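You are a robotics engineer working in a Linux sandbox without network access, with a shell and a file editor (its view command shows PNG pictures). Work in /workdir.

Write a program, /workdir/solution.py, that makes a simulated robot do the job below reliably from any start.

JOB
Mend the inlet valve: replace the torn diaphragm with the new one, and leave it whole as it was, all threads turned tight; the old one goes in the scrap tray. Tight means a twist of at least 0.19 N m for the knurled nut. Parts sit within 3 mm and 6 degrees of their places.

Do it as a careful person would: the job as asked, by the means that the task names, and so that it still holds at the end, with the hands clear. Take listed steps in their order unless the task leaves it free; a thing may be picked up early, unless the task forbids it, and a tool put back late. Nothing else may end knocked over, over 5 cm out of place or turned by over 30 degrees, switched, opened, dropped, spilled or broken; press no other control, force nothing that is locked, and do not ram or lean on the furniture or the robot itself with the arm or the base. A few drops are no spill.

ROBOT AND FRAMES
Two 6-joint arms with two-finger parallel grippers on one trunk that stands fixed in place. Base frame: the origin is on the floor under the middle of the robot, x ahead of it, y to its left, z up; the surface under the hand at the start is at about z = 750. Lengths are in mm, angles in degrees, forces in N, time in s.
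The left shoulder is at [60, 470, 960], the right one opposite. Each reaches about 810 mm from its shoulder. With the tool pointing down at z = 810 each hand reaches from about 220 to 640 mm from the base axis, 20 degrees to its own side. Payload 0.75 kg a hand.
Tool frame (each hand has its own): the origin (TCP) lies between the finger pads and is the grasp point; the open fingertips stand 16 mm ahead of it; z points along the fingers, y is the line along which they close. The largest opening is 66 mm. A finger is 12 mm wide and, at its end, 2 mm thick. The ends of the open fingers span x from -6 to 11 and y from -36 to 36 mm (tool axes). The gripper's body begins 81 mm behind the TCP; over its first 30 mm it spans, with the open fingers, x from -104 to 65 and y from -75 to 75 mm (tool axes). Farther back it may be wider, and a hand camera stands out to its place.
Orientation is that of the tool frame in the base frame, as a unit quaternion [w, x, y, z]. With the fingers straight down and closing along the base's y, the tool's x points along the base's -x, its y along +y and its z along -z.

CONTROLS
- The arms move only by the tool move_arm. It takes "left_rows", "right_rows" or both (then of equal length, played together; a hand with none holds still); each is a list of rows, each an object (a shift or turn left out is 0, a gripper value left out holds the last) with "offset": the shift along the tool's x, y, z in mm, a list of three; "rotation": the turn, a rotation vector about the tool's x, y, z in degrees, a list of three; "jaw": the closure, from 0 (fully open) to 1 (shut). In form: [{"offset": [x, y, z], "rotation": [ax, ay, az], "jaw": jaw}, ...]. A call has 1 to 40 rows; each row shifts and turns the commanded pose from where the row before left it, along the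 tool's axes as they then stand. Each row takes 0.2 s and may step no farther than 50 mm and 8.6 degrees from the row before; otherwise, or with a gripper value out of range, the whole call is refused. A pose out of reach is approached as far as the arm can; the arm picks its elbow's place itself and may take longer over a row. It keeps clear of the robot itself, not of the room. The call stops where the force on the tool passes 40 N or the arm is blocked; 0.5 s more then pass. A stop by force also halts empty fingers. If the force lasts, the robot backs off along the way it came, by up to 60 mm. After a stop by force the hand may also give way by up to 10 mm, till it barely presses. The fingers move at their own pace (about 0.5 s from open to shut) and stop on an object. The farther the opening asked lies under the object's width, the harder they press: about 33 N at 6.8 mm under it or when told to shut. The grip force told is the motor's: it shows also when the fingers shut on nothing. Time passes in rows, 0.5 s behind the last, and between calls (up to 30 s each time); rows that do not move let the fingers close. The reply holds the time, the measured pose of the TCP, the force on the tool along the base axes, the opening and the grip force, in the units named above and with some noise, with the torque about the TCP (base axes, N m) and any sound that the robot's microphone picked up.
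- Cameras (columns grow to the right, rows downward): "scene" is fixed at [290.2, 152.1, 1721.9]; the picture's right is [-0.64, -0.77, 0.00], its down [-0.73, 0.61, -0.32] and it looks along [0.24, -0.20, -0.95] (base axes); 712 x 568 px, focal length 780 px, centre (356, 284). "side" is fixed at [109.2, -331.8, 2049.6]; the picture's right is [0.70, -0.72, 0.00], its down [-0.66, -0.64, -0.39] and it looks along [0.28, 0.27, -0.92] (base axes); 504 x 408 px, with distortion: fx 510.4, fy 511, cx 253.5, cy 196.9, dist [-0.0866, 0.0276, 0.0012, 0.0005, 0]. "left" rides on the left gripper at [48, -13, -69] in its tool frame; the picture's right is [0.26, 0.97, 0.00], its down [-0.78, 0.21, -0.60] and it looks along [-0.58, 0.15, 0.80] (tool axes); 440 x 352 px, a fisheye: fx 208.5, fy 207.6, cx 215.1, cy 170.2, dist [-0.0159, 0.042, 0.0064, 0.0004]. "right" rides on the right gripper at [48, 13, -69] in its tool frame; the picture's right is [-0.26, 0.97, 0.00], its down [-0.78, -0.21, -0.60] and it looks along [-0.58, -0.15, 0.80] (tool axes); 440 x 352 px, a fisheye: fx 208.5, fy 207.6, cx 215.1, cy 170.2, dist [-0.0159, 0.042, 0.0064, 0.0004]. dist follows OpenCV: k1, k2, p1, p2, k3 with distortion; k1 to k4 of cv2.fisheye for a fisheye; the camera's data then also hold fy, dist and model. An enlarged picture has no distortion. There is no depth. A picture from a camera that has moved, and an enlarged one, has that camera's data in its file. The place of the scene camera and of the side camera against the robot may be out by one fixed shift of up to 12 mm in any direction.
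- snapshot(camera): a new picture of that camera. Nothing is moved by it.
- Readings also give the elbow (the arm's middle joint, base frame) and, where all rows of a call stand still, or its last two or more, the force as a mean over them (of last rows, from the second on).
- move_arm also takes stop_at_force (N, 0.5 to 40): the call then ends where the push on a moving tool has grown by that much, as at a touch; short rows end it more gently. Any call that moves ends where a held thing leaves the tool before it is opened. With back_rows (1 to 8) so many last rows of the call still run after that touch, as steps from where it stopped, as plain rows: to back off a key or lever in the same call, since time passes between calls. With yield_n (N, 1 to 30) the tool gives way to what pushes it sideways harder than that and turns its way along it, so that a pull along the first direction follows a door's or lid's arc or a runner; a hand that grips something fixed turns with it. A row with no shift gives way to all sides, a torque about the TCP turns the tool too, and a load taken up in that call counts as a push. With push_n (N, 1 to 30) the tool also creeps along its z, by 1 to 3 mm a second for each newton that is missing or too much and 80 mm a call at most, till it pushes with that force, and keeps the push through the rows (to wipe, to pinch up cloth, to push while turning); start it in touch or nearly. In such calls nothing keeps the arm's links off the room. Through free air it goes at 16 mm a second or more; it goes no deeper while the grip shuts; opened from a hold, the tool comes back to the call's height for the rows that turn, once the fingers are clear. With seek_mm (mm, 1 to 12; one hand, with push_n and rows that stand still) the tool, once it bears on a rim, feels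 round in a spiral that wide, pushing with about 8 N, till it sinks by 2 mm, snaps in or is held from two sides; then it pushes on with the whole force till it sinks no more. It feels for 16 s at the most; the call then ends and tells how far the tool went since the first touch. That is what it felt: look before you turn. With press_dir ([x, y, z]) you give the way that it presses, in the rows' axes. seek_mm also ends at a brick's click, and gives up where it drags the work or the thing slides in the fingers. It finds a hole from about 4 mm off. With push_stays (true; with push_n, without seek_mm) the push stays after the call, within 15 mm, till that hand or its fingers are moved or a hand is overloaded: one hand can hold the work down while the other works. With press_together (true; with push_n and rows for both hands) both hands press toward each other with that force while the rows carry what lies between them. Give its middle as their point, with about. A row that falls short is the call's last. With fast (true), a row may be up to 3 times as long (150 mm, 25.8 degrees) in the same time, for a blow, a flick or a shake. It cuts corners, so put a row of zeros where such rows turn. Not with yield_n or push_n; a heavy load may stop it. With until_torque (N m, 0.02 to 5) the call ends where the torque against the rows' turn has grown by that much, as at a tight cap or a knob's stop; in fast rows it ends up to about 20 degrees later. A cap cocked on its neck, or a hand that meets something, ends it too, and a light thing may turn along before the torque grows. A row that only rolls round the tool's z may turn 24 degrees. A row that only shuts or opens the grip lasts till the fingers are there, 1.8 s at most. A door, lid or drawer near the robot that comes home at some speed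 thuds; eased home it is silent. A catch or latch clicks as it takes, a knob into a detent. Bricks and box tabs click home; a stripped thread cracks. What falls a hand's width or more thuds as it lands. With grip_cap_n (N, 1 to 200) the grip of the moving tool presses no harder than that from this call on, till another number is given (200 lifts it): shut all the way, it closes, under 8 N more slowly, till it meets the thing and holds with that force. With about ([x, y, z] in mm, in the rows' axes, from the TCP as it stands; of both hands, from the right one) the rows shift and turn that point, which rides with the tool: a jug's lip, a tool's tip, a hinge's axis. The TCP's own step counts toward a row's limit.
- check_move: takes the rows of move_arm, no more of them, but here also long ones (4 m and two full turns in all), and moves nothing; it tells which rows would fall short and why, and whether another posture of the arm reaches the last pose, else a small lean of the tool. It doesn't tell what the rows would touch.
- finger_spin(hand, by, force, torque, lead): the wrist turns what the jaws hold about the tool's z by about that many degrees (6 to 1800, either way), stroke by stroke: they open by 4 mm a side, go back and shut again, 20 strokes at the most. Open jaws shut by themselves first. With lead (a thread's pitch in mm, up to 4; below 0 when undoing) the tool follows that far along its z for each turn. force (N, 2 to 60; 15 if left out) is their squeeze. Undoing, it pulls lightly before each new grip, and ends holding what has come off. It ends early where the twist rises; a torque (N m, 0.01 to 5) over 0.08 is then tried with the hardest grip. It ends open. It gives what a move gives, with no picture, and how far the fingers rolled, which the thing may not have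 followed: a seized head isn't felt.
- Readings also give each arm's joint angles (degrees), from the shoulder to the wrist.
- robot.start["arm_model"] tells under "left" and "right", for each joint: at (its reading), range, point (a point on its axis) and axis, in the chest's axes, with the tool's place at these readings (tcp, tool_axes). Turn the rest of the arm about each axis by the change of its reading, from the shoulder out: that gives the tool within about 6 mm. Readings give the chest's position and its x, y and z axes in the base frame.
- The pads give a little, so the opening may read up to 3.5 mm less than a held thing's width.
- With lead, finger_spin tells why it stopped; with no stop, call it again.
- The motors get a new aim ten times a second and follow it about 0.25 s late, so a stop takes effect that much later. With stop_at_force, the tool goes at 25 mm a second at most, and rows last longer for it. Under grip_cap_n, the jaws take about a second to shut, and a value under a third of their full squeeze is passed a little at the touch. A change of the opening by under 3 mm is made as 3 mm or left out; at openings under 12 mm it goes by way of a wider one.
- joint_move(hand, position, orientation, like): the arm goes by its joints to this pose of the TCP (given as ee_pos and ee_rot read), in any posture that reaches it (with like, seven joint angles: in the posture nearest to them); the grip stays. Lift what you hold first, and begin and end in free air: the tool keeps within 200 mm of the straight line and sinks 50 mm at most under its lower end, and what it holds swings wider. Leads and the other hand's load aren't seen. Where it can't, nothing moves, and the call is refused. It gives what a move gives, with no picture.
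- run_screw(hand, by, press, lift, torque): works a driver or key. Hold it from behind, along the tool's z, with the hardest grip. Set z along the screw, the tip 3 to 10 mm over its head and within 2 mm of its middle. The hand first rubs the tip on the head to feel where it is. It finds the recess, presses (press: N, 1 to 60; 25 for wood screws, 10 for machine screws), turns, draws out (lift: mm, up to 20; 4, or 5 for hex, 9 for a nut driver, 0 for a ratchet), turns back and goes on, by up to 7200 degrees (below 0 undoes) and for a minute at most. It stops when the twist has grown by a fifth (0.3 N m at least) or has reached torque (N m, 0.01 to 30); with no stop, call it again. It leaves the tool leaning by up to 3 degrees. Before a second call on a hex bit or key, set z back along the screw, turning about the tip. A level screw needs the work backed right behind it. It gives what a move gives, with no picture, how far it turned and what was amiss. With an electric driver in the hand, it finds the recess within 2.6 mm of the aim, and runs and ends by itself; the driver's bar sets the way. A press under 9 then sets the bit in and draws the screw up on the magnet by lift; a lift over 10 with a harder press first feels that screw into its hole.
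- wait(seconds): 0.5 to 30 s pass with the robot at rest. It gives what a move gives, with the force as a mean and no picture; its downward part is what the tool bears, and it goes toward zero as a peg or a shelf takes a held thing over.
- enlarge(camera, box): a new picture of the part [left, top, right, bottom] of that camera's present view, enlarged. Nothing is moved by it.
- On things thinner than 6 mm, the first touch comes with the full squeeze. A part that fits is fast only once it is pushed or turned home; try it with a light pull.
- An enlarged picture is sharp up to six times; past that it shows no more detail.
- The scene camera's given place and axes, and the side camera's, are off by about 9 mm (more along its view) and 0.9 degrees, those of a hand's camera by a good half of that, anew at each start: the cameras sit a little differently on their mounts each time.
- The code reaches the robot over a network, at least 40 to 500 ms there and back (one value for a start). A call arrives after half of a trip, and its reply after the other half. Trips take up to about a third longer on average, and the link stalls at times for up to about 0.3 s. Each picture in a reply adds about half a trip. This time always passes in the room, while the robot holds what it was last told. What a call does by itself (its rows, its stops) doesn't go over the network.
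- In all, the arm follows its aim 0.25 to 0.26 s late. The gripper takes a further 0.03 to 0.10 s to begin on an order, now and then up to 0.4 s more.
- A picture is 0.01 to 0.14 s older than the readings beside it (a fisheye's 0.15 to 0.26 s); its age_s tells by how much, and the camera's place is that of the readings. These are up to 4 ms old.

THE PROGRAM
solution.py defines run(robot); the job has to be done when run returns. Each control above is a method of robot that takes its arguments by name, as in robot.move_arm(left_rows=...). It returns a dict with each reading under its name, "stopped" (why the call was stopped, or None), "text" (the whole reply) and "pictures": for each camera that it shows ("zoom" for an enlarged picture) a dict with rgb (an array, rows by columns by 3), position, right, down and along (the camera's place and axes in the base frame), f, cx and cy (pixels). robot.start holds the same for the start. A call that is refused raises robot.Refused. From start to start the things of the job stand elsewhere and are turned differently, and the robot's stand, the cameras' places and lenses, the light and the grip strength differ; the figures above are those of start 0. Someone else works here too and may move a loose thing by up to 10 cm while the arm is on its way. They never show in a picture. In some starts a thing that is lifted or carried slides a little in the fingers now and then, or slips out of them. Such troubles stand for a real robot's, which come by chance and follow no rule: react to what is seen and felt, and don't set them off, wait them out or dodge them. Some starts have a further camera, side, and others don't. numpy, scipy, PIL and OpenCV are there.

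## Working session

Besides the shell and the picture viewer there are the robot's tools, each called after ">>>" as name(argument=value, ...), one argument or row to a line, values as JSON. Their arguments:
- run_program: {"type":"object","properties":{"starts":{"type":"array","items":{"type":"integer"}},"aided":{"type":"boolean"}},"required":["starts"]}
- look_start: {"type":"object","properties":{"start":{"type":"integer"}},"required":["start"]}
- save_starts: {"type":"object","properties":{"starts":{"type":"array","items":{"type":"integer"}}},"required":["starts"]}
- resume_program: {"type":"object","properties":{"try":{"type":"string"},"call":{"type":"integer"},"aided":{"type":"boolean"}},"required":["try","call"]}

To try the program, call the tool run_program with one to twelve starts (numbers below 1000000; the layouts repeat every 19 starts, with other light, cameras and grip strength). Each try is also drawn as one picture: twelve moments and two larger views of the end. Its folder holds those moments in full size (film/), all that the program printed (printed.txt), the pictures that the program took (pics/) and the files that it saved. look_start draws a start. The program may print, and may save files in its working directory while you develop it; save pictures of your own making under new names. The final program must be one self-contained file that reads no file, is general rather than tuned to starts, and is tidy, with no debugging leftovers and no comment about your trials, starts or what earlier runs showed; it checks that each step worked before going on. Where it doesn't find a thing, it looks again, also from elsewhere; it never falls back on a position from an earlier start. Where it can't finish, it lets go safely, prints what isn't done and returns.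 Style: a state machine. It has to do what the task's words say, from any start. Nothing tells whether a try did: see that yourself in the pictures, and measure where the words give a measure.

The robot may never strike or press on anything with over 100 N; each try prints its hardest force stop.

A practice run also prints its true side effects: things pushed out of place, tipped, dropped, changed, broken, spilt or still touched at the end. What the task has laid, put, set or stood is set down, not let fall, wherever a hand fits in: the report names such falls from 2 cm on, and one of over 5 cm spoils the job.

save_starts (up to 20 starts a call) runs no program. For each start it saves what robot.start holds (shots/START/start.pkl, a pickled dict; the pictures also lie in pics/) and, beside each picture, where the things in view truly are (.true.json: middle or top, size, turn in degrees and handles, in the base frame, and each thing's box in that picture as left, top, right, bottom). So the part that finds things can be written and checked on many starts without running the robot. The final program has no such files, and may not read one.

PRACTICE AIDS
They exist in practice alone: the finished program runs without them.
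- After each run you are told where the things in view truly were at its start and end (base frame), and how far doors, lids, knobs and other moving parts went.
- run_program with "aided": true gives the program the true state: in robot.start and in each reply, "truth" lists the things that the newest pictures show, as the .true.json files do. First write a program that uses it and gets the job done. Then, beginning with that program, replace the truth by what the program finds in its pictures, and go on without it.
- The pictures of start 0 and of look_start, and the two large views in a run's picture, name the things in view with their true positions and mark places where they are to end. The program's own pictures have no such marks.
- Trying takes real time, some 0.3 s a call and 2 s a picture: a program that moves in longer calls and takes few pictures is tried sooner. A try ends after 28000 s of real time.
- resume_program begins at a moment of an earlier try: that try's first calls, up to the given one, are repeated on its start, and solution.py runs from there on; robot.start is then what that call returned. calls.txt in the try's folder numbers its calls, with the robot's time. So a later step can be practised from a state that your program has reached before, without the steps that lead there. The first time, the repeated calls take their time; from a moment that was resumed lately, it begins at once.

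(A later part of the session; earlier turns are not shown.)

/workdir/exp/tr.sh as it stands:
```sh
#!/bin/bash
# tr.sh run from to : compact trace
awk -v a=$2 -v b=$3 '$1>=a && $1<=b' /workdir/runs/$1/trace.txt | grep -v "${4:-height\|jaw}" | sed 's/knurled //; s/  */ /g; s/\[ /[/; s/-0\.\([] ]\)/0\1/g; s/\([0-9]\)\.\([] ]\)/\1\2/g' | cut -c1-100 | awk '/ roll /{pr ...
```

```bash
cd /workdir && exp/tr.sh 039_start1 744 764 height; echo; exp/tr.sh 039_start3 517 543 height; echo;  exp/tr.sh 039_start3 644 668 height; echo; exp/tr.sh 039_start5 455 500 "height\|jaw"; grep -h "sits" runs/039_start{1,3,5,8,9,16}/trace.txt | sed 's/  */ /g' | cut -d' ' -f4- | paste - - - - - 
```

```text
 748 see#158 r nut 0.84 n121 [0 -0.9 0.2 -0.2 -0.2 0 ]
 750 see#159 r nut 0.00 n0 [-0.5 -0.3 0.3 0 0 0 ]
 751 see#160 r nut 0.20 n16 [-25.3 -11.1 0.9 0.1 -0.2 0 ]
 751 PRINT run_nuts_down: the nut is not where it was
 751 RECOVER nut
 753 jaw 50.0 50.0
 759 see#161 r valve 0.81 n395 [-0.1 0.3 -0.4 -0.1 -0.1 -0.1]
 759 FIND right nut t 1176
 763 see#162 r nut 0.88 n80 [0.3 -2.6 -0.1 -0.9 0 0 ]
 763 === STATE run_nuts_down t 1181
 763 RUN_DOWN right nut t 1181
 763 PICK right nut t 1181

 521 see#122 r yoke 0.96 n242 [-0.5 -0.4 -0.7 0 0.1 0 ]
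 523 see#123 r yoke 0.05 n13 [-1 5 0.1 -0.2 0 -0.1]
 524 see#124 r yoke 0.12 n19 [-18.3 17.7 0.5 0.3 1.2 -28.2]
 524 PRINT build_up: the yoke is not where it was
 524 RECOVER yoke
 526 jaw 58.0 58.1
 532 see#125 r valve 0.89 n263 [-0.2 0.8 0.5 -0.2 0 0.1]
 532 FIND right yoke t 794
 536 see#126 r yoke 0.00 n0 [0 0 0 0 0 0]
 537 see#127 r yoke 0.00 n0 [0 0 0 0 0 0]
 538 see#128 r yoke 0.36 n74 [0.1 1.4 -0.3 -2.9 -0.3 2.9]
 539 see#129 r yoke 0.10 n4 [4.7 -7.9 1.4 -0.3 -2.6 -6.7]
 543 see#130 r yoke 1.00 n140 [0.1 -1.6 -6.2 0.3 -0.6 -2 ]
 543 === STATE build_up t 806
 543 PICK right yoke t 806

 644 jaw 0 23.8
160/0.01  648 see#161 r valve 0.64 n172 [-0.2 -0.4 0.1 -0.1 -0.1 0 ]
 648 see#162 r valve 0.63 n170 [-0.2 -0.4 0.1 -0.1 -0.1 0 ]
 648 see#163 r nut 0.88 n44 [-0.1 0 -0.1 0 0 0 ]
 652 settle [0.6 -0.2 1.2]
 653 jaw 0 24.0
159/0.00  657 see#164 r valve 0.60 n178 [-0.6 -0.7 0.1 0.1 0 0.8]
 657 see#165 r valve 0.60 n176 [-0.6 -0.7 0.1 0.1 0 0.8]
 657 PRINT run_nuts_down: the valve is not where it was
 657 RECOVER None
 659 jaw 50.1 49.9
 665 see#166 r valve 0.82 n310 [-0.9 0.2 -0.2 0.5 0.1 0.7]
 665 === STATE run_nuts_down t 988
 665 RUN_DOWN right nut t 988
 668 see#167 r valve 0.66 n257 [0.4 -0.2 0.1 0 0.1 -0.1]
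 668 see#168 r valve 0.67 n258 [0.4 -0.3 0.1 0 0.1 -0.1]
 668 see#169 r nut 0.90 n43 [-0.1 0 0.2 0 0 0 ]

 456 see#114 r valve 0.99 n221 [0.1 -0.6 0.2 -0.2 -0.1 0 ]
 457 see#115 r bonnet 1.00 n105 [-0.5 0.4 -0.1 -0.1 -0.3 0 ]
 457 sits True [0 0 0 0 0 0]
 457 PICK right coil t 648
 462 see#116 r coil 0.85 n210 [0.4 -0.9 -1.7 -0.4 -0.1 0 ]
 464 see#117 r coil 0.74 n236 [0.4 -0.6 -0.1 -0.1 -0.1 -0.1]
 465 settle [-0.5 0.1 -0.5]
 469 see#118 r coil@hand 0.75 n261 [-0.3 0 0.9 0 -0.1 -0.1]
 469 lift True
 469 INSERT right coil t 664
 474 see#119 r valve 0.95 n142 [0 0.7 -0.1 -0.2 -0.2 -0.1]
 475 settle [0.5 0 1.3]
 476 see#120 r valve 0.95 n145 [0.1 -0.4 -0.1 -0.2 -0.2 0 ]
 477 see#121 r coil@hand 0.76 n261 [-0.1 0.1 0.5 0 0.2 -0.1]
 478 poise [0.3 0 ] up 5.8 elbow 59
 479 dip lag -4.9 F 0.6
 483 sink left 2.3 [-0.3 0 ] F 10.9
 485 settle [0.1 -0.5 1.1]
 489 see#122 r valve 0.94 n185 [-0.1 0 0.5 -0.1 -0.1 0 ]
 490 see#123 r coil 0.70 n212 [-0.4 -0.3 -0.9 -0.7 -0.1 0.1]
 490 sits True [0 0 0 0 0 0.2]
 490 PICK right yoke t 687
 495 see#124 r yoke 1.00 n252 [1.1 0 -2.4 -0.3 -0.2 -0.1]
 497 see#125 r yoke 0.97 n270 [0.3 -0.5 0.5 0 -0.1 0 ]
 499 settle [0.2 -0.3 1.3]
True [ 0. 0. 0. 0. 0. 90.2]	True [ 0. 0. 0. 0. 0. -75.1]	True [ 0. 0. 0. 0. 0. -0.]	True [ 0. 0. 0. 0. 0. -0.1]	True [0. 0. 0. 0. 0. 0.4]
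True [ 0. 0. 0. 0. 0. 89.9]	True [ 0. 0. 0. 0. 0. -75.3]	True [ 0. 0. 0. 0. 0. -0.1]	True [ 0. 0. 0. 0. 0. -0.]	True [0. 0. 0. 0. 0. 0.1]
True [ 0. 0. 0. 0. 0. 59.7]	True [ 0. 0. 0. 0. 0. -75.]	True [ 0. 0. 0. 0. 0. -0.]	True [0. 0. 0. 0. 0. 0.2]	True [0. 0. 0. 0. 0. 0.2]
True [ 0. 0. 0. 0. 0. 90.]	True [ 0. 0. 0. -0. -0. -105.1]	True [0. 0. 0. 0. 0. 0.2]	True [ 0. 0. 0. 0. 0. -0.3]	True [ 0. 0. 0. 0. 0. -0.3]
True [ 0. 0. 0. -0. -0. -120.1]	True [ 0. 0. 0. 0. 0. 105.]	True [ 0. 0. 0. 0. 0. -0.2]	True [ 0. 0. 0. 0. 0. -0.2]	True [0. 0. 0. 0. 0. 0.1]
True [ 0. 0. 0. 0. 0. -89.8]	True [ 0. 0. 0. 0. 0. 105.4]	True [0. 0. 0. 0. 0. 0.2]	True [0. 0. 0. 0. 0. 0.]	True [ 0. 0. 0. 0. 0. -0.3]
```

```bash
cd /workdir && ls && wc -l src/* && cat build.sh && cat src/k_hand.py
```

```text
__pycache__
build.sh
exp
old_exp_ctx3
old_src_ctx3
pics
runs
shots
solution.py
src
start0
   90 src/a_head.py
   94 src/b_solid.py
   55 src/c_models.py
  196 src/d_vision.py
  141 src/e_eyes.py
   58 src/f_chain.py
  252 src/g_arm.py
   95 src/h_survey.py
  167 src/i_bench.py
  116 src/j_ground.py
  455 src/k_hand.py
  323 src/l_job.py
 2042 total
#!/bin/bash
# build.sh 'python expr using robot' (dev) ;  build.sh  (final)
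cd /workdir
if [ -z "$1" ]; then cat src/[a-z]_*.py > solution.py; else (cat src/[a-z]_*.py exp/dev.py; printf '\ndef run(robot):\n    %s\n' "$1") > solution.py; fi
python3 -m py_compile solution.py


# ---------------------------------------------------------------- handling the parts

CLEAR = 146.0   # height over the board at which a fingertip or a carried part passes over the valve
# The hand's outline in the tool's frame: x from and to, half the width, and the z that it comes down to.
HAND_BOXES = [(-104, 65, 75, -81), (25, 75, 36, -52)]
# Where the tries at a seat are aimed, along the tool's x and y.
AIMS = [(0, 0), (0, 0), (0.9, 0), (-0.9, 0), (0, 0.9), (0, -0.9), (1.7, 0), (-1.7, 0), (0, 0), (0, 0)]
# Viewpoints: the tool's lean, the way that it leans and its roll (degrees), and the camera's distance.
SURVEY_VIEWS = [(0, 0, -45, 230), (25, 0, 0, 220), (18, 70, 60, 220), (18, -70, -70, 220),
                (0, 0, 140, 200), (0, 0, -140, 200), (10, 0, 90, 200)]
SEARCH_VIEWS = [(0, 0, 0, 320), (0, 0, 100, 320), (0, 0, -100, 320)]
ANY_TURN = np.arange(0, 360, 30) * DEG
STROKE = 160 * DEG   # the wrist rolls a nut from this far on one side to as far on the other
THREAD = 6.0         # a nut comes free this high over its seat; it climbs 1 mm a turn
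SIDE_PUSH = 6.0   # the most, in N, that the soft waist is asked for; more would wind it up like a spring
SNUG, TIGHT = 0.11, 0.28   # readings of the twist in N m; the wrist's own friction is in them


class Hand:
    """What one arm does with the valve and its parts."""

    def __init__(self, arm, bench):
        self.arm, self.bench, self.survey = arm, bench, bench.survey
        self.gripped = None   # the load's pose in the camera's frame as it was gripped
        self.origin = None    # the load's host, and its pose on that, before it was lifted

    # ---- getting about

    def cruising_height(self):
        part = self.bench.held_by(self.arm)
        level = TABLE_TOP + BOARD_THICKNESS if self.survey.valve is None else self.bench.level
        return level + CLEAR + max(16.4, part.grasp if part else 0)

    def go(self, pose, jaw=None):
        """Rise clear of everything, and go to a pose in free air."""
        self.arm.rise(self.cruising_height(), 20.0)
        self.arm.travel(self.arm.eased(pose), jaw)

    def go_over(self, pose, jaw=None):
        self.go(shift(z=max(self.cruising_height() - pose[2, 3], 0)) @ pose, jaw)

    def park(self):
        place = np.array([330, 430 * self.arm.sign, 1000])
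        if np.linalg.norm(self.arm.tool[:3, 3] - place) > 60:
            self.go(shift(*place) @ DOWN)

    def face(self, target, lean, way, roll, distance):
        """Bring the camera to look at a point, leaning farther out where the reach calls for it."""
        arm = self.arm
        outward = np.arctan2(*(target - arm.chain.shoulder)[1::-1])
        for more in range(0, 65, 5):
            x, y = (lean * DEG * f(outward + way * DEG) + more * DEG * f(outward) for f in (np.cos, np.sin))
            rot = (turn(y, -x) @ turn(z=outward + roll * DEG) @ DOWN)[:3, :3]
            sight, offset = rot @ [-0.34, 0, 0.94], rot @ arm.mount[:3, 3]
            back = max(distance, (self.cruising_height() + 3 - target[2] + offset[2]) / max(-sight[2], 0.3))
            pose = rigid(rot, target - back * sight - offset)
            if arm.reaches(pose, 33):
                return self.go_over(pose, None if self.bench.held_by(arm) else FULL_OPENING)
        raise Trouble(f'the {arm.name} arm gets no view of a place')

    def clearance(self, tool, valve=None):
        """How far the hand's body stays from the studs."""
        tops = apply(inv(tool) @ shift(z=8), studs_of(self.survey.valve if valve is None else valve))
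        return min(np.linalg.norm(np.maximum([low - x, x - high, abs(y) - half, z - depth], 0))
                   for low, high, half, depth in HAND_BOXES for x, y, z in tops)

    def effort(self, tool):
        """How awkward a pose of the tool is."""
        if not self.arm.reaches(tool, 18):
            return np.inf
        angles = self.arm.angles_for(tool)
        return abs(angles[5]) + 0.3 * max(20 - self.clearance(tool), 0) + 10 * max(35 * DEG - angles[2], 0) + 5 * lean_of(tool @ DOWN)

    def handiest(self, choices, cost):
        costs = [cost(choice) for choice in choices]
        if np.isinf(min(costs)):
            raise Trouble(f'the {self.arm.name} arm does not reach far enough')
        return choices[int(np.argmin(costs))]

    # ---- looking

    def find_valve(self, swing=45):
        """Search for the valve round where it was thought to be, from one side after another."""
        for view in SEARCH_VIEWS:
            self.face(apply(self.survey.valve, [0, 0, 50]), *view)
            fit = self.bench.search(self.arm, self.survey, self.survey.valve, 150, swing)
            if fit:
                return self.survey.saw_valve(self.arm, fit)
        raise Trouble('the valve is not to be found')

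    def calibrate(self):
        """Learn the arm's errors by looking at the valve from all round, and at the fingers."""
        seen = 0
        for view in SURVEY_VIEWS:
            self.face(apply(self.survey.valve, [0, 0, 60]), *view)
            if self.bench.see_valve(self.arm):
                seen += 1
            else:
                self.find_valve()
        if seen < 4:
            raise Trouble(f'the {self.arm.name} camera does not see the valve well')
        for opening in (24, 46):
            self.arm.open_to(opening)
            self.bench.see_fingers(self.arm)

    def find(self, part, around, reach=140):
        """Search for a part round a pose, from one side after another. Tells whether it was found."""
        for view in SEARCH_VIEWS:
            self.face(np.r_[around[:2, 3], self.bench.level], *view)
            if self.bench.find(self.arm, part, around, reach, 180 if part is self.bench.coil else 85):
                return True
        return False

    def look(self, part, reach=2.0, lean=0.5):
        """Fit a part that is not in a hand; reach (mm) and lean (degrees) tell how unsure its pose is."""
        return self.bench.see_part(self.arm, part, spread(reach, reach, min(reach, 1.5), lean, lean, 2 * reach if part.yaws else 0.1))

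    def look_at(self, thing, reach):
        """Bring the pose of the valve, or of a pile of parts that lies about, up to date."""
        while isinstance(thing, Part) and thing.host is not None:
            thing = thing.host
        if thing is self.survey:
            if not self.bench.see_valve(self.arm):
                raise Trouble('the valve is not where it was')
        elif not (self.bench.see_part(self.arm, thing, spread(reach, reach, 1.5, reach / 2, reach / 2, reach if thing.yaws else 0.1), 0.6)
                  or self.look(thing, 8.0, 3.0)):
            raise Trouble(f'the {thing.name} is not where it was', thing)

    def look_at_load(self, part):
        """Find how a part lies in the fingers. It is taken to lie as it was gripped unless it has clearly slid."""
        for scale in (1, 4):
            part.local = self.gripped
            pivot = adjoint(inv(self.bench.pose(part)) @ self.arm.tool @ shift(x=2, z=12))
            doubt = pivot @ spread(0.8 * scale, 0.5, 0.5 * scale, 0.7, 1.5 * scale, 1.5 if part.yaws else 0.1) @ pivot.T
            found = self.bench.see_part(self.arm, part, doubt, 0.4, new_view=scale == 1)
            slid = to_vector(inv(self.gripped) @ part.local)
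            if found and (scale > 1 or slid @ np.linalg.solve(doubt, slid) < 12):
                self.gripped = self.gripped if scale == 1 else part.local
                return
        part.local = self.gripped

    def holds(self, part):
        return abs(self.arm.opening - part.width) < (3.6 if part.squeeze < 20 else 2.6)

    def check_load(self, part):
        if not self.holds(part):
            raise Trouble(f'the {part.name} has slipped out of the fingers', part)
        self.look_at_load(part)

    def spring_at_tips(self):
        """Whether the fingertips hold the spring, in the place where they are to hold the plunger."""
        arm = self.arm
        points = apply(inv(arm.mount), [[4, y, z] for y in (-1.5, 0, 1.5) for z in np.arange(6, 14, 0.5)])
        pixels = arm.view.project(points)
        return np.median(log_colour(arm.view.colours(pixels[None]))[..., 1]) > 0.45

    # ---- moving parts

    def turns(self, part, host, tool):
        """The turns about a round part's axis that may be given to the tool. In the valve it keeps in line with the studs."""
        if self.bench.bearer(host) is not self.survey or part in self.bench.nuts:
            return ANY_TURN
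        return yaw_of(self.survey.valve) - yaw_of(tool @ DOWN) + (np.array([0, 180]) - 15 * self.arm.sign) * DEG

    def grasp_on(self, part, yaw=0.0, lean=0.0):
        """The tool's pose in the part's frame. The pads' middle lies a little towards the camera."""
        return upright(0, 0, part.grasp, yaw) @ turn(y=-lean) @ DOWN @ shift(x=0 if part in self.bench.nuts else -1.5)

    def grasps(self, part, leans=(0,)):
        tool = self.bench.pose(part) @ self.grasp_on(part)
        yaws = np.radians(part.yaws) if part.yaws else self.turns(part, part.host, tool)
        return [self.grasp_on(part, yaw, lean * DEG) for yaw in yaws for lean in leans]

    def has_at_hand(self, part, valve=None):
        """Whether a part lies level, and where the hand gets straight down on it."""
        pose = self.bench.pose(part)
        tools = [levelled(pose) @ grasp for grasp in self.grasps(part)]
        return lean_of(pose) < 6 * DEG and any(self.arm.reaches(tool, 34) and self.clearance(tool, valve) > 12 for tool in tools)

    def tool_for(self, part, pose):
        """The tool's pose that gives the held part a pose."""
        return pose @ inv(self.arm.mount @ part.local)

    def pick(self, part, leans=(0,)):
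        """Grip a part and lift it clear."""
        arm, bench = self.arm, self.bench
        if part.host is arm:
            return
        stands = [bench.pose(part)] + ([self.survey.valve @ part.seat] if part.yaws and len(leans) == 1 else [])
        grasp = self.handiest(self.grasps(part, leans), lambda grasp: sum(self.effort(pose @ grasp) for pose in stands))
        self.go_over(bench.pose(part) @ grasp, part.opening)
        for height, reach in ((52, 3.0), (24, 1.5)):
            pose = shift(z=height) @ bench.pose(part) @ grasp
            if pose[2, 3] < arm.tool[2, 3]:
                arm.step_to(arm.eased(pose))
            self.look_at(part, reach)
        if np.linalg.norm(arm.settle(bench.pose(part) @ grasp, 0.9, 1.5)) > 3.5:
            raise Trouble(f'the hand does not get down to the {part.name}', part)
        arm.open_to(0, grip_cap_n=part.squeeze if part.squeeze > 20 or bench.plunger.host is part else 5)
        if not self.holds(part):
            raise Trouble(f'the grip on the {part.name} is {arm.opening} mm wide', part)
        if not self.lift(part):
            raise Trouble(f'the {part.name} does not come free', part)

    def lift(self, part):
        """Lift a gripped part off what bears it. Tells whether it came; if not, the fingers still hold it."""
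        arm, bench = self.arm, self.bench
        start = arm.tool[2, 3]
        in_tool = inv(arm.tool) @ bench.pose(part)
        in_tool[1, 3] = 0
        for height in (8, 11):
            if arm.tool[2, 3] < start + 4:
                arm.rise(start + height, 2.0)
        self.survey.jolt(0.7, 0.5)
        if arm.tool[2, 3] < start + 4:
            arm.relax()
            return False
        self.origin = part.host, part.local
        bench.hand_over(part, arm, arm.tool @ in_tool)
        self.gripped = part.local
        if self.holds(part):
            arm.rise(start + 14 + (0 if self.origin[0] is None else part.entry), 6.0)
        self.check_load(part)
        return True

    def let_go(self, part, host):
        """Open the fingers round a part that is borne, and draw them off it."""
        arm = self.arm
        arm.relax()
        self.bench.hand_over(part, host)
        arm.open_to(part.opening)
        arm.rise(arm.tool[2, 3] + 26, 6.0)

    def set_down(self, part, spot, host=None):
        """Stand the held part on a spot, which is given in the frame of host."""
        arm, bench = self.arm, self.bench

        def tool(yaw):
            return self.tool_for(part, levelled(bench.frame(host) @ spot) @ turn(z=yaw))

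        yaw = self.handiest(ANY_TURN, lambda yaw: self.effort(tool(yaw)))
        self.go_over(tool(yaw))
        if host is not None:
            self.look_at(host, 4.0)
        arm.step_to(arm.eased(shift(z=30) @ tool(yaw)))
        self.check_load(part)
        arm.settle(shift(z=10) @ tool(yaw), 2.0, 2.5, 3)
        for depth in (4, 8, 12):
            if arm.sink(shift(z=-depth) @ tool(yaw)) > 2.3:
                break
        self.let_go(part, host)
        if not (self.look(part, 2.0, 1.0) or self.look(part, 6.0, 4.0)):
            raise Trouble(f'the {part.name} is not where it was set down', part)

    def insert(self, part, host, push):
        """Lower the held part into its seat on host, and keep hold. push is the overtravel in mm."""
        arm, bench = self.arm, self.bench
        seat, entry = part.seat, part.entry

        def tool(height, yaw=0.0):
            return self.tool_for(part, bench.frame(host) @ shift(z=height) @ seat @ turn(z=yaw))

        if part in bench.nuts:
            seat, entry = seat @ shift(z=THREAD), entry - THREAD
            seat = seat @ turn(z=yaw_of(arm.rolled(tool(0), -STROKE * arm.chain.roll_way)) - yaw_of(tool(0)))
        elif not part.yaws:
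            seat = seat @ turn(z=self.handiest(self.turns(part, host, tool(0)), lambda yaw: self.effort(tool(0, yaw))))
        self.go_over(tool(entry + 30))
        arm.step_to(arm.eased(tool(entry + 30)))
        self.look_at(host, 3.0)
        for aside in AIMS:
            arm.settle(tool(entry + 12), 2.0, 3.0, 3)
            self.look_at(host, 1.5)
            self.check_load(part)
            arm.poise(tool(entry - 1) @ shift(*aside), 4.0, 0.4)
            arm.dip(tool(entry - 4.5)[2, 3])
            left = arm.sink(tool(-push)) - push
            self.survey.jolt(0.5, 0.4)
            if left < 1.8:
                if part.yaws:
                    arm.settle(tool(0.8), 0.6, 1.4, 3)
                return
            arm.rise(tool(entry + 10)[2, 3], 5.0)
        raise Trouble(f'the {part.name} does not go into its seat')

    def sits(self, part):
        """Look whether a part sits in its seat. If so it is taken to lie just there, as its guides leave little play."""
        self.look_at(part.host, 1.0)
        if not self.bench.see_part(self.arm, part, spread(1.5, 1.5, 2.0, 2, 2, 2.5 if part.yaws else 0.1)):
            return False
        miss = inv(part.seat) @ part.local
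        part.seated = (np.hypot(*miss[:2, 3]) < 3.2 and abs(miss[2, 3]) < 2.6 and lean_of(miss) < 5.5 * DEG
                       and (not part.yaws or abs(yaw_of(miss)) < 4.5 * DEG))
        if part.seated:
            part.local = part.seat @ turn(z=yaw_of(miss))
        return part.seated

    def fit_in(self, part, host, push=3.5):
        """Bring a part to its seat on host, leave it there and check it."""
        self.pick(part)
        self.insert(part, host, push)
        self.let_go(part, host)
        part.seated = False
        part.local = placed = part.seat @ turn(z=yaw_of(part.local))
        if not self.sits(part):
            part.local = placed
            self.face(self.bench.pose(part)[:3, 3], 0, 0, 60, 170)
            if not self.sits(part):
                raise Trouble(f'the {part.name} does not sit right', part)

    # ---- the nuts

    def counted_height(self, nut):
        return (inv(nut.seat) @ nut.local)[2, 3]

    def nut_height(self, nut):
        """How high over its seat the latest view of the valve shows a nut; None where it does not show."""
        fit = self.bench.fit(self.arm, nut, self.bench.pose(nut), spread(0.3, 0.3, 2.5, 0.1, 0.1, 0.1), new_view=False)
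        return (inv(self.survey.valve @ nut.seat) @ self.arm.camera @ fit.pose)[2, 3] if fit.share > 0.45 else None

    def grip_nut(self, nut, roll, aside=0.0):
        """Close the fingers on a nut on its stud, with the wrist at a roll. Gives the height at which it was seen."""
        arm, bench = self.arm, self.bench

        def tool():
            return arm.rolled(bench.pose(nut) @ self.grasp_on(nut), roll) @ shift(x=-aside)

        if arm.aim_known and np.linalg.norm(pose_gap(arm.tool, tool())[:3]) < 6:
            arm.roll_to(roll)
        else:
            self.go_over(tool(), nut.opening)
        self.look_at(self.survey, 1.0)
        height = self.nut_height(nut)
        if arm.tool[2, 3] > tool()[2, 3] + 20:
            arm.settle(shift(z=17) @ tool(), 2.0, 4.0, 2)
        if np.linalg.norm(arm.settle(tool(), 0.8, 1.5, 6)) > 3.5:
            raise Trouble('the hand does not get down to a nut')
        arm.open_to(0, grip_cap_n=200)
        if not self.holds(nut):
            raise Trouble(f'the grip on a nut is {arm.opening} mm wide')
        return height

    def release_nut(self, nut, height):
        """Take the twist off the wrist and open the fingers; the nut now stands at height."""
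        arm = self.arm
        arm.play([np.r_[arm.aim[:5], arm.angles[5]]], jaw=nut.opening, free=False)
        nut.local = nut.seat @ shift(z=float(np.clip(height, 0, THREAD)))
        self.survey.jolt()

    def unscrew(self, nut):
        """Turn a nut off its stud in even strokes, so that it comes free in the last one, and lift it."""
        arm, way = self.arm, self.arm.chain.roll_way
        for _ in range(18):
            seen = self.grip_nut(nut, STROKE * way)
            height = self.counted_height(nut)
            if seen is not None and seen < height - 2.0:
                height = max(seen, 0.0)
            left = (THREAD + 0.7 - height) * 2 * np.pi
            angle, level = left / np.ceil(left / (2 * STROKE)), arm.tool[2, 3]
            if not arm.roll_to((STROKE - angle) * way):
                height += angle / (2 * np.pi)
            if height > THREAD or arm.tool[2, 3] > level + 4:
                nut.local = nut.seat @ shift(z=THREAD)
                if self.lift(nut):
                    return
                height = min(height, THREAD - 0.1)
            self.release_nut(nut, height)
        raise Trouble('a nut does not come off')

    def run_down(self, nut, goal):
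        """Turn a nut down in long strokes till it stands at a height. The turns are counted, and checked by eye."""
        arm, way = self.arm, self.arm.chain.roll_way
        for _ in range(14):
            height = self.counted_height(nut)
            if height < goal + 0.05:
                return
            seen = self.grip_nut(nut, -STROKE * way)
            if seen is not None and seen > height + 2.0:
                height = min(seen, THREAD)
            if height > THREAD - 1:
                arm.step_to(shift(z=-2) @ arm.tool, free=False)
            angle = min((height - goal) * 2 * np.pi, 2 * STROKE)
            if not arm.roll_to((angle - STROKE) * way):
                height -= angle / (2 * np.pi)
            self.release_nut(nut, height)
        raise Trouble('a nut does not follow the fingers')

    def start_nut(self, nut):
        """Set a nut on its stud and give it its first turn."""
        self.pick(nut)
        self.insert(nut, self.survey, 3)
        self.arm.roll_to(STROKE * self.arm.chain.roll_way)
        nut.host, nut.seated = self.survey, True
        self.release_nut(nut, THREAD - STROKE / np.pi)

    def twist(self, nut, wanted):
        """Turn a nut down step by step till the wrist feels a twist. Gives the twist that it felt."""
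        arm, way = self.arm, self.arm.chain.roll_way
        step, span, aside = (7, 98, 1.5) if wanted > SNUG else (29, 319, 0.0)
        for _ in range(5):
            self.grip_nut(nut, -span / 2 * DEG * way, aside)
            felt = [0.0]
            for _ in range(span // step):
                if arm.roll_to(arm.aim[5] + step * DEG * way, 15) or not self.holds(nut):
                    break
                felt.append(arm.moment[2])
                if np.mean(felt[-2:]) > wanted or felt[-1] > wanted + 0.06 or min(felt[-6:]) > 0.8 * TIGHT:
                    self.release_nut(nut, 0)
                    return felt[-1]
            self.release_nut(nut, 0)
        raise Trouble('a nut does not get tight')

    # ---- the valve

    def drag(self, target):
        """Slide the valve, held low by its nearer end, towards a pose. The arm is stiff only towards its shoulder and away."""
        arm, survey = self.arm, self.survey
        end = np.sign(apply(inv(survey.valve), arm.chain.shoulder)[0])
        grasps = [upright(40 * end, 0, 43, np.pi * (end > 0)) @ turn(y=-lean * DEG) @ DOWN for lean in (15, 22, 30, 38)]
        grasp = self.handiest(grasps, lambda grasp: sum(lean_of(grasp @ DOWN) + 10 * max(35 * DEG - arm.angles_for(pose @ grasp)[2], 0)
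                                                        if arm.reaches(pose @ grasp, 18) else np.inf for pose in (survey.valve, target)))
        self.go_over(survey.valve @ grasp @ shift(z=-100), FULL_OPENING)
        for back in (95, 60, 26):
            arm.settle(arm.eased(survey.valve @ grasp @ shift(z=-back)), 1.5, 3.0, 3)
            self.look_at(survey, 1.0)
        if np.linalg.norm(arm.settle(survey.valve @ grasp, 1.5, 2.5, 4)) > 5:
            raise Trouble('the hand does not get down to the valve')
        arm.open_to(0, grip_cap_n=200)
        grip = inv(survey.valve) @ arm.tool
        first = None
        pull, lift, stuck = 12.0, 2.0, 0
        for _ in range(70):
            gap = pose_gap(arm.tool @ inv(grip), target)
            outward = unit((arm.tool[:3, 3] - arm.chain.shoulder)[:2])
            along, across = gap[:2] @ outward, gap[:2] - (gap[:2] @ outward) * outward
            first = first or np.sign(along)
            if abs(arm.opening - 55) > 4 or first * along < 3 or stuck > 4:
                break
            force = pull * first * outward + unit(across) * min(pull * np.linalg.norm(across) / abs(along), SIDE_PUSH)
            before = arm.tool[:2, 3]
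            if arm.shove(np.r_[force, lift], arm.tool[:3, :3] @ inv(grip)[:3, 3], np.clip(gap[5], -3 * DEG, 3 * DEG)):
                break
            went = first * (arm.tool[:2, 3] - before) @ outward
            stuck = stuck + 1 if pull == 30 and went < 0.5 else 0
            pull = float(np.clip(pull + 0.6 * (4 - went), 4, 30))
            lift = float(np.clip(lift + 0.4 * (arm.force[2] + 2), -6, 10))
        arm.relax()
        survey.slide_valve(arm.tool @ inv(grip), 3.0, 3.0)
        arm.open_to(FULL_OPENING)
        arm.step_to(arm.tool @ shift(z=-30), 8.0)
        arm.step_to(arm.eased(arm.tool @ shift(z=-65)))
        if not self.bench.see_valve(arm):
            self.find_valve()
```

```bash
cd /workdir && cat src/l_job.py
```

```text
# ---------------------------------------------------------------- the job

OVERVIEWS = [(450, 260), (330, 330), (330, 110)]   # where each hand, on its own side, looks down on the table
TRIES = 4


class Job:
    """The state machine. Each state is a method that gives the next one's name, and can be taken up again."""

    def __init__(self, robot):
        arms = [Arm(robot, side) for side in ('right', 'left')]
        self.refused = robot.Refused
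        self.cameras = [Eye(robot, name) for name in ('scene', 'side') if name in robot.start['pictures']]
        self.survey = Survey(arms)
        self.bench = Bench(self.survey)
        self.hands = [Hand(arm, self.bench) for arm in arms]
        self.worker, self.helper = self.hands
        self.active = self.worker
        self.snapshots, self.ground = [], None
        self.home, self.station = None, None   # where the valve stood, and where it is worked on
        self.fitted, self.twists = [], {}
        self.state, self.failures = 'find_valve', {}

    def use(self, hand):
        """Give one hand the room over the table."""
        for other in self.hands:
            if other is not hand:
                other.park()
        self.active = hand
        return hand

    def nearest(self, pose):
        return min(self.hands, key=lambda hand: apart(hand.arm.chain.shoulder, pose[:3, 3]))

    # ---- states

    def find_valve(self):
        for hand in self.hands:
            hand.park()
        around = shift(480, 0, TABLE_TOP + BOARD_THICKNESS)
        for eye in self.cameras + self.hands:
            if isinstance(eye, Hand):
                self.use(eye).go(upright(360, 150 * eye.arm.sign, 1050) @ DOWN)
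                eye = eye.arm
            fit = self.bench.search(eye, self.survey, around, 330, 180)
            if fit:
                pose = eye.camera @ fit.pose
                self.survey.place_valve(upright(*pose[:2, 3], around[2, 3], yaw_of(pose)), spread(60, 60, 2, 0.1, 0.1, 10))
                self.worker, self.helper = sorted(self.hands, key=lambda hand: farther_stud(self.survey.valve, hand.arm))
                return 'look_round'
        raise Trouble('the valve is not to be found')

    def look_round(self):
        for hand in (self.worker, self.helper):
            self.use(hand).find_valve(180)
            hand.calibrate()
        self.snapshots = []
        for hand in (self.helper, self.worker):
            for x, y in OVERVIEWS:
                self.use(hand).go(upright(x, y * hand.arm.sign, self.bench.level + 290) @ DOWN)
                self.snapshots.append(hand.arm.snapshot())
        return 'plan'

    def plan(self):
        bench = self.bench
        bench.board = find_board(self.snapshots, self.survey.valve)
        for part in (bench.tray, bench.new):
            matches = [match for snapshot in self.snapshots
                       for match in snapshot.likely_poses(part.solids, bench.board, 380, 20 if part.yaws else 0, 1)]
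            around = max(matches, key=lambda match: match[0], default=(0, bench.board))[1]
            self.use(self.nearest(around))
            self.locate(part, around)
        self.ground = Ground(bench, self.snapshots)
        self.home = self.survey.valve
        self.station = self.ground.slide_for(self.worker.arm)
        return 'bring_near'

    def bring_near(self):
        self.bring(self.bench.new, self.worker, self.station)
        self.reach_valve()
        bench = self.bench
        for part in [bench.old, bench.bonnet, bench.yoke, bench.coil] + bench.nuts:
            self.spot_for(part, part is bench.old and self.worker.arm.name == 'right')
        return 'take_off_nuts'

    def take_off_nuts(self):
        for nut in self.bench.nuts:
            if nut.host is self.survey:
                self.reach_valve()
                self.use(self.worker).unscrew(nut)
            self.lay_aside(nut)
        return 'strip'

    def strip(self):
        for part in (self.bench.yoke, self.bench.coil, self.bench.bonnet):
            self.lay_aside(part)
        return 'move_plunger'

    def move_plunger(self):
        bench, hand = self.bench, self.worker
        if bench.spring.host is hand.arm:
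            self.refit_spring()
        if bench.plunger.host is hand.arm and not hand.has_at_hand(bench.new):
            hand.fit_in(bench.plunger, bench.old, 5)
        if bench.plunger.host is not hand.arm:
            self.use(hand).go_over(levelled(bench.pose(bench.new)) @ DOWN)
            hand.look_at(bench.new, 4.0)
            self.bring(bench.new, hand)
            self.reach_valve()
            self.use(hand).pick(bench.plunger)
            if hand.spring_at_tips():
                bench.plunger.host, bench.plunger.local = hand.origin
                bench.hand_over(bench.spring, hand.arm, hand.arm.tool @ shift(z=bench.spring.grasp) @ DOWN)
                hand.gripped = bench.spring.local
                raise Trouble('the spring came up without the plunger')
        hand.fit_in(bench.plunger, bench.new, 5)
        return 'take_out_old'

    def take_out_old(self):
        bench = self.bench
        if self.tray_spot(self.worker) is None:
            self.lay_aside(bench.old, shared=True)
        else:
            self.scrap(self.worker)
        return 'build_up'

    def build_up(self):
        bench = self.bench
        for part in (bench.new, bench.bonnet, bench.coil, bench.yoke):
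            if part not in self.fitted:
                self.bring(part, self.worker)
                self.reach_valve()
                self.use(self.worker).fit_in(part, self.survey, 5 if part is bench.new else 3.5)
                self.fitted.append(part)
        return 'run_nuts_down'

    def run_nuts_down(self):
        for nut, height in zip(self.bench.nuts, (0.2, 0.7)):
            if nut.host is not self.survey:
                self.bring(nut, self.worker)
                self.reach_valve()
                self.use(self.worker).start_nut(nut)
            self.reach_valve()
            self.worker.run_down(nut, height)
        return 'tighten'

    def tighten(self):
        """The yoke is a see-saw, so the nuts are tightened in turn."""
        first, second = self.bench.nuts
        self.reach_valve()
        self.worker.twist(second, SNUG)
        for nut in (first, second, first):
            self.twists[nut] = self.worker.twist(nut, TIGHT)
        return 'scrap_old'

    def scrap_old(self):
        if self.bench.old.host is not self.bench.tray:
            hand = next((hand for hand in (self.helper, self.worker) if self.tray_spot(hand) is not None), None)
            if hand is None:
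                raise Trouble('no hand reaches the scrap tray', self.bench.tray)
            self.bring(self.bench.old, hand)
            self.scrap(hand)
        return 'put_back'

    def put_back(self):
        shoulder = self.worker.arm.chain.shoulder
        if abs(apart(self.survey.valve[:3, 3], shoulder) - apart(self.home[:3, 3], shoulder)) > 15:
            self.use(self.worker).drag(self.home)
        return 'inspect'

    def inspect(self):
        bench, hand = self.bench, self.use(self.worker)
        hand.face(apply(self.survey.valve, [0, 0, 80]), 0, 0, 0, 200)
        hand.look_at(self.survey, 1.0)
        heights = [hand.nut_height(nut) for nut in bench.nuts]
        if any(height is not None and height > 3.5 for height in heights):
            print('Not done: a nut stands high over its seat.')
        return 'done'

    # ---- steps that several states share

    def spot_for(self, part, shared=False):
        arms = [self.worker.arm] + ([self.helper.arm] if shared else [])
        return self.ground.reserve(part, arms, [self.station, self.survey.valve])

    def lay_aside(self, part, shared=False):
        if part.host is not None:
            self.reach_valve()
            self.use(self.worker).pick(part)
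            self.worker.set_down(part, self.spot_for(part, shared))

    def bring(self, part, hand, valve=None):
        """See to it that a part that lies about is at hand; the other arm passes it on if need be."""
        if part.host is None and hand.has_at_hand(part, valve) or self.bench.bearer(part) is self.survey:
            return
        leans = (0, 12, -12, 24, -24)
        mover = next((other for other in self.hands if part.host is other.arm), None)
        if mover is hand and lean_of(self.bench.pose(part) @ inv(hand.arm.tool @ DOWN)) < 4 * DEG:
            return
        if mover is None:
            pose = self.bench.pose(part)
            mover = hand.handiest(self.hands, lambda other: 5 * (other is not hand) + min(
                other.effort(pose @ grasp) for grasp in other.grasps(part, leans)))
        spot = self.ground.reserve(part, {hand.arm, mover.arm}, [self.station, self.survey.valve])
        self.use(mover).pick(part, leans)
        mover.set_down(part, spot)

    def reach_valve(self):
        """Slide the valve to where the working arm gets straight down on both nuts, unless it is there."""
        hand = self.worker
        for _ in range(3):
            self.station = self.ground.slide_for(hand.arm)
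            if apart(self.station[:3, 3], self.survey.valve[:3, 3]) < 8:
                return
            part = self.bench.held_by(hand.arm)
            if part:
                hand.set_down(part, self.spot_for(part))
            self.use(hand).drag(self.station)

    def tray_spot(self, hand):
        """A place in the tray, in its frame, that a hand gets straight down on; None where there is none."""
        bench = self.bench
        choices = [(min(hand.effort(levelled(bench.tray.local @ spot) @ hand.grasp_on(bench.old, yaw)) for yaw in ANY_TURN)
                    + abs(spot[0, 3]) / 30, spot) for spot in (shift(x, 0, 4) for x in (0, -20, 20))]
        cost, spot = min(choices, key=lambda choice: choice[0])
        return spot if np.isfinite(cost) else None

    def scrap(self, hand):
        old, tray = self.bench.old, self.bench.tray
        if old.host is not tray:
            self.use(hand).pick(old)
            hand.set_down(old, self.tray_spot(hand), tray)

    def refit_spring(self):
        spring, hand = self.bench.spring, self.worker
        hand.insert(spring, self.bench.plunger, 0)
        hand.let_go(spring, self.bench.plunger)
        spring.local = spring.seat

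    def locate(self, part, around, reach=140):
        """Search for a part with the hand at work, the other hand and the fixed cameras, till one finds it."""
        hands = [self.active] + [hand for hand in self.hands if hand is not self.active]
        if self.use(hands[0]).find(part, around, reach):
            return
        for hand in self.hands:
            hand.park()
        for eye in self.cameras:
            if self.bench.find(eye, part, self.bench.board, 400, 180):
                around = part.local
                break
        for hand in sorted(self.hands, key=lambda hand: apart(hand.arm.chain.shoulder, around[:3, 3])):
            if self.use(hand).find(part, around, reach + 60):
                return
        raise Trouble(f'the {part.name} is not to be found', part)

    # ---- when something goes wrong

    def withdraw(self, hand):
        """Take an empty hand off whatever it touches. Gives the part that it was to hold and has lost."""
        arm, part = hand.arm, self.bench.held_by(hand.arm)
        if part and hand.holds(part):
            return None
        arm.relax()
        arm.open_to(min(max(arm.opening + 12, 38), FULL_OPENING) if arm.opening > 20 else 26)
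        if part:
            part.host, part.local = hand.origin
        arm.rise(arm.tool[2, 3] + 25, 6.0)
        return part

    def recover(self, part):
        """Get the hand clear, and find the valve and a missing part again."""
        hand = self.active
        part = self.withdraw(hand) or part
        if self.ground is None:
            return
        before = self.survey.valve
        hand.find_valve()
        if apart(before[:3, 3], self.survey.valve[:3, 3]) > 15:
            self.home = self.survey.valve @ inv(before) @ self.home
        if part is None or self.bench.bearer(part) is hand.arm:
            return
        if part.host is not None:
            hand.face(self.bench.pose(part)[:3, 3], 0, 0, 0, 170)
            if hand.look(part, 3.0, 4.0):
                return
        self.locate(part, self.bench.board if part.local is None else self.bench.pose(part))

    def step(self):
        try:
            self.state = getattr(self, self.state)()
        except (Trouble, self.refused) as trouble:
            print(f'{self.state}: {trouble}')
            self.failures[self.state] = self.failures.get(self.state, 0) + 1
            if self.failures[self.state] > TRIES:
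                print(f'Not done: the job stops at {self.state}, and the steps after it are left undone.')
                self.state = 'done'
                return
            try:
                self.recover(getattr(trouble, 'part', None))
            except (Trouble, self.refused) as trouble:
                print(f'recovering: {trouble}')

    def leave(self):
        """Set down what is still held, and take both hands clear."""
        for hand in sorted(self.hands, key=lambda hand: hand is not self.active):
            try:
                part = self.bench.held_by(hand.arm)
                if part and hand.holds(part):
                    hand.set_down(part, self.ground.reserve(part, [hand.arm], [self.survey.valve]))
                elif hand.arm.tool[2, 3] < hand.cruising_height() - 20:
                    self.withdraw(hand)
                hand.park()
            except (Trouble, self.refused) as trouble:
                print(f'Not done: the {hand.arm.name} hand is not clear: {trouble}')


def run(robot):
    job = Job(robot)
    while job.state != 'done':
        job.step()
    job.leave()
```

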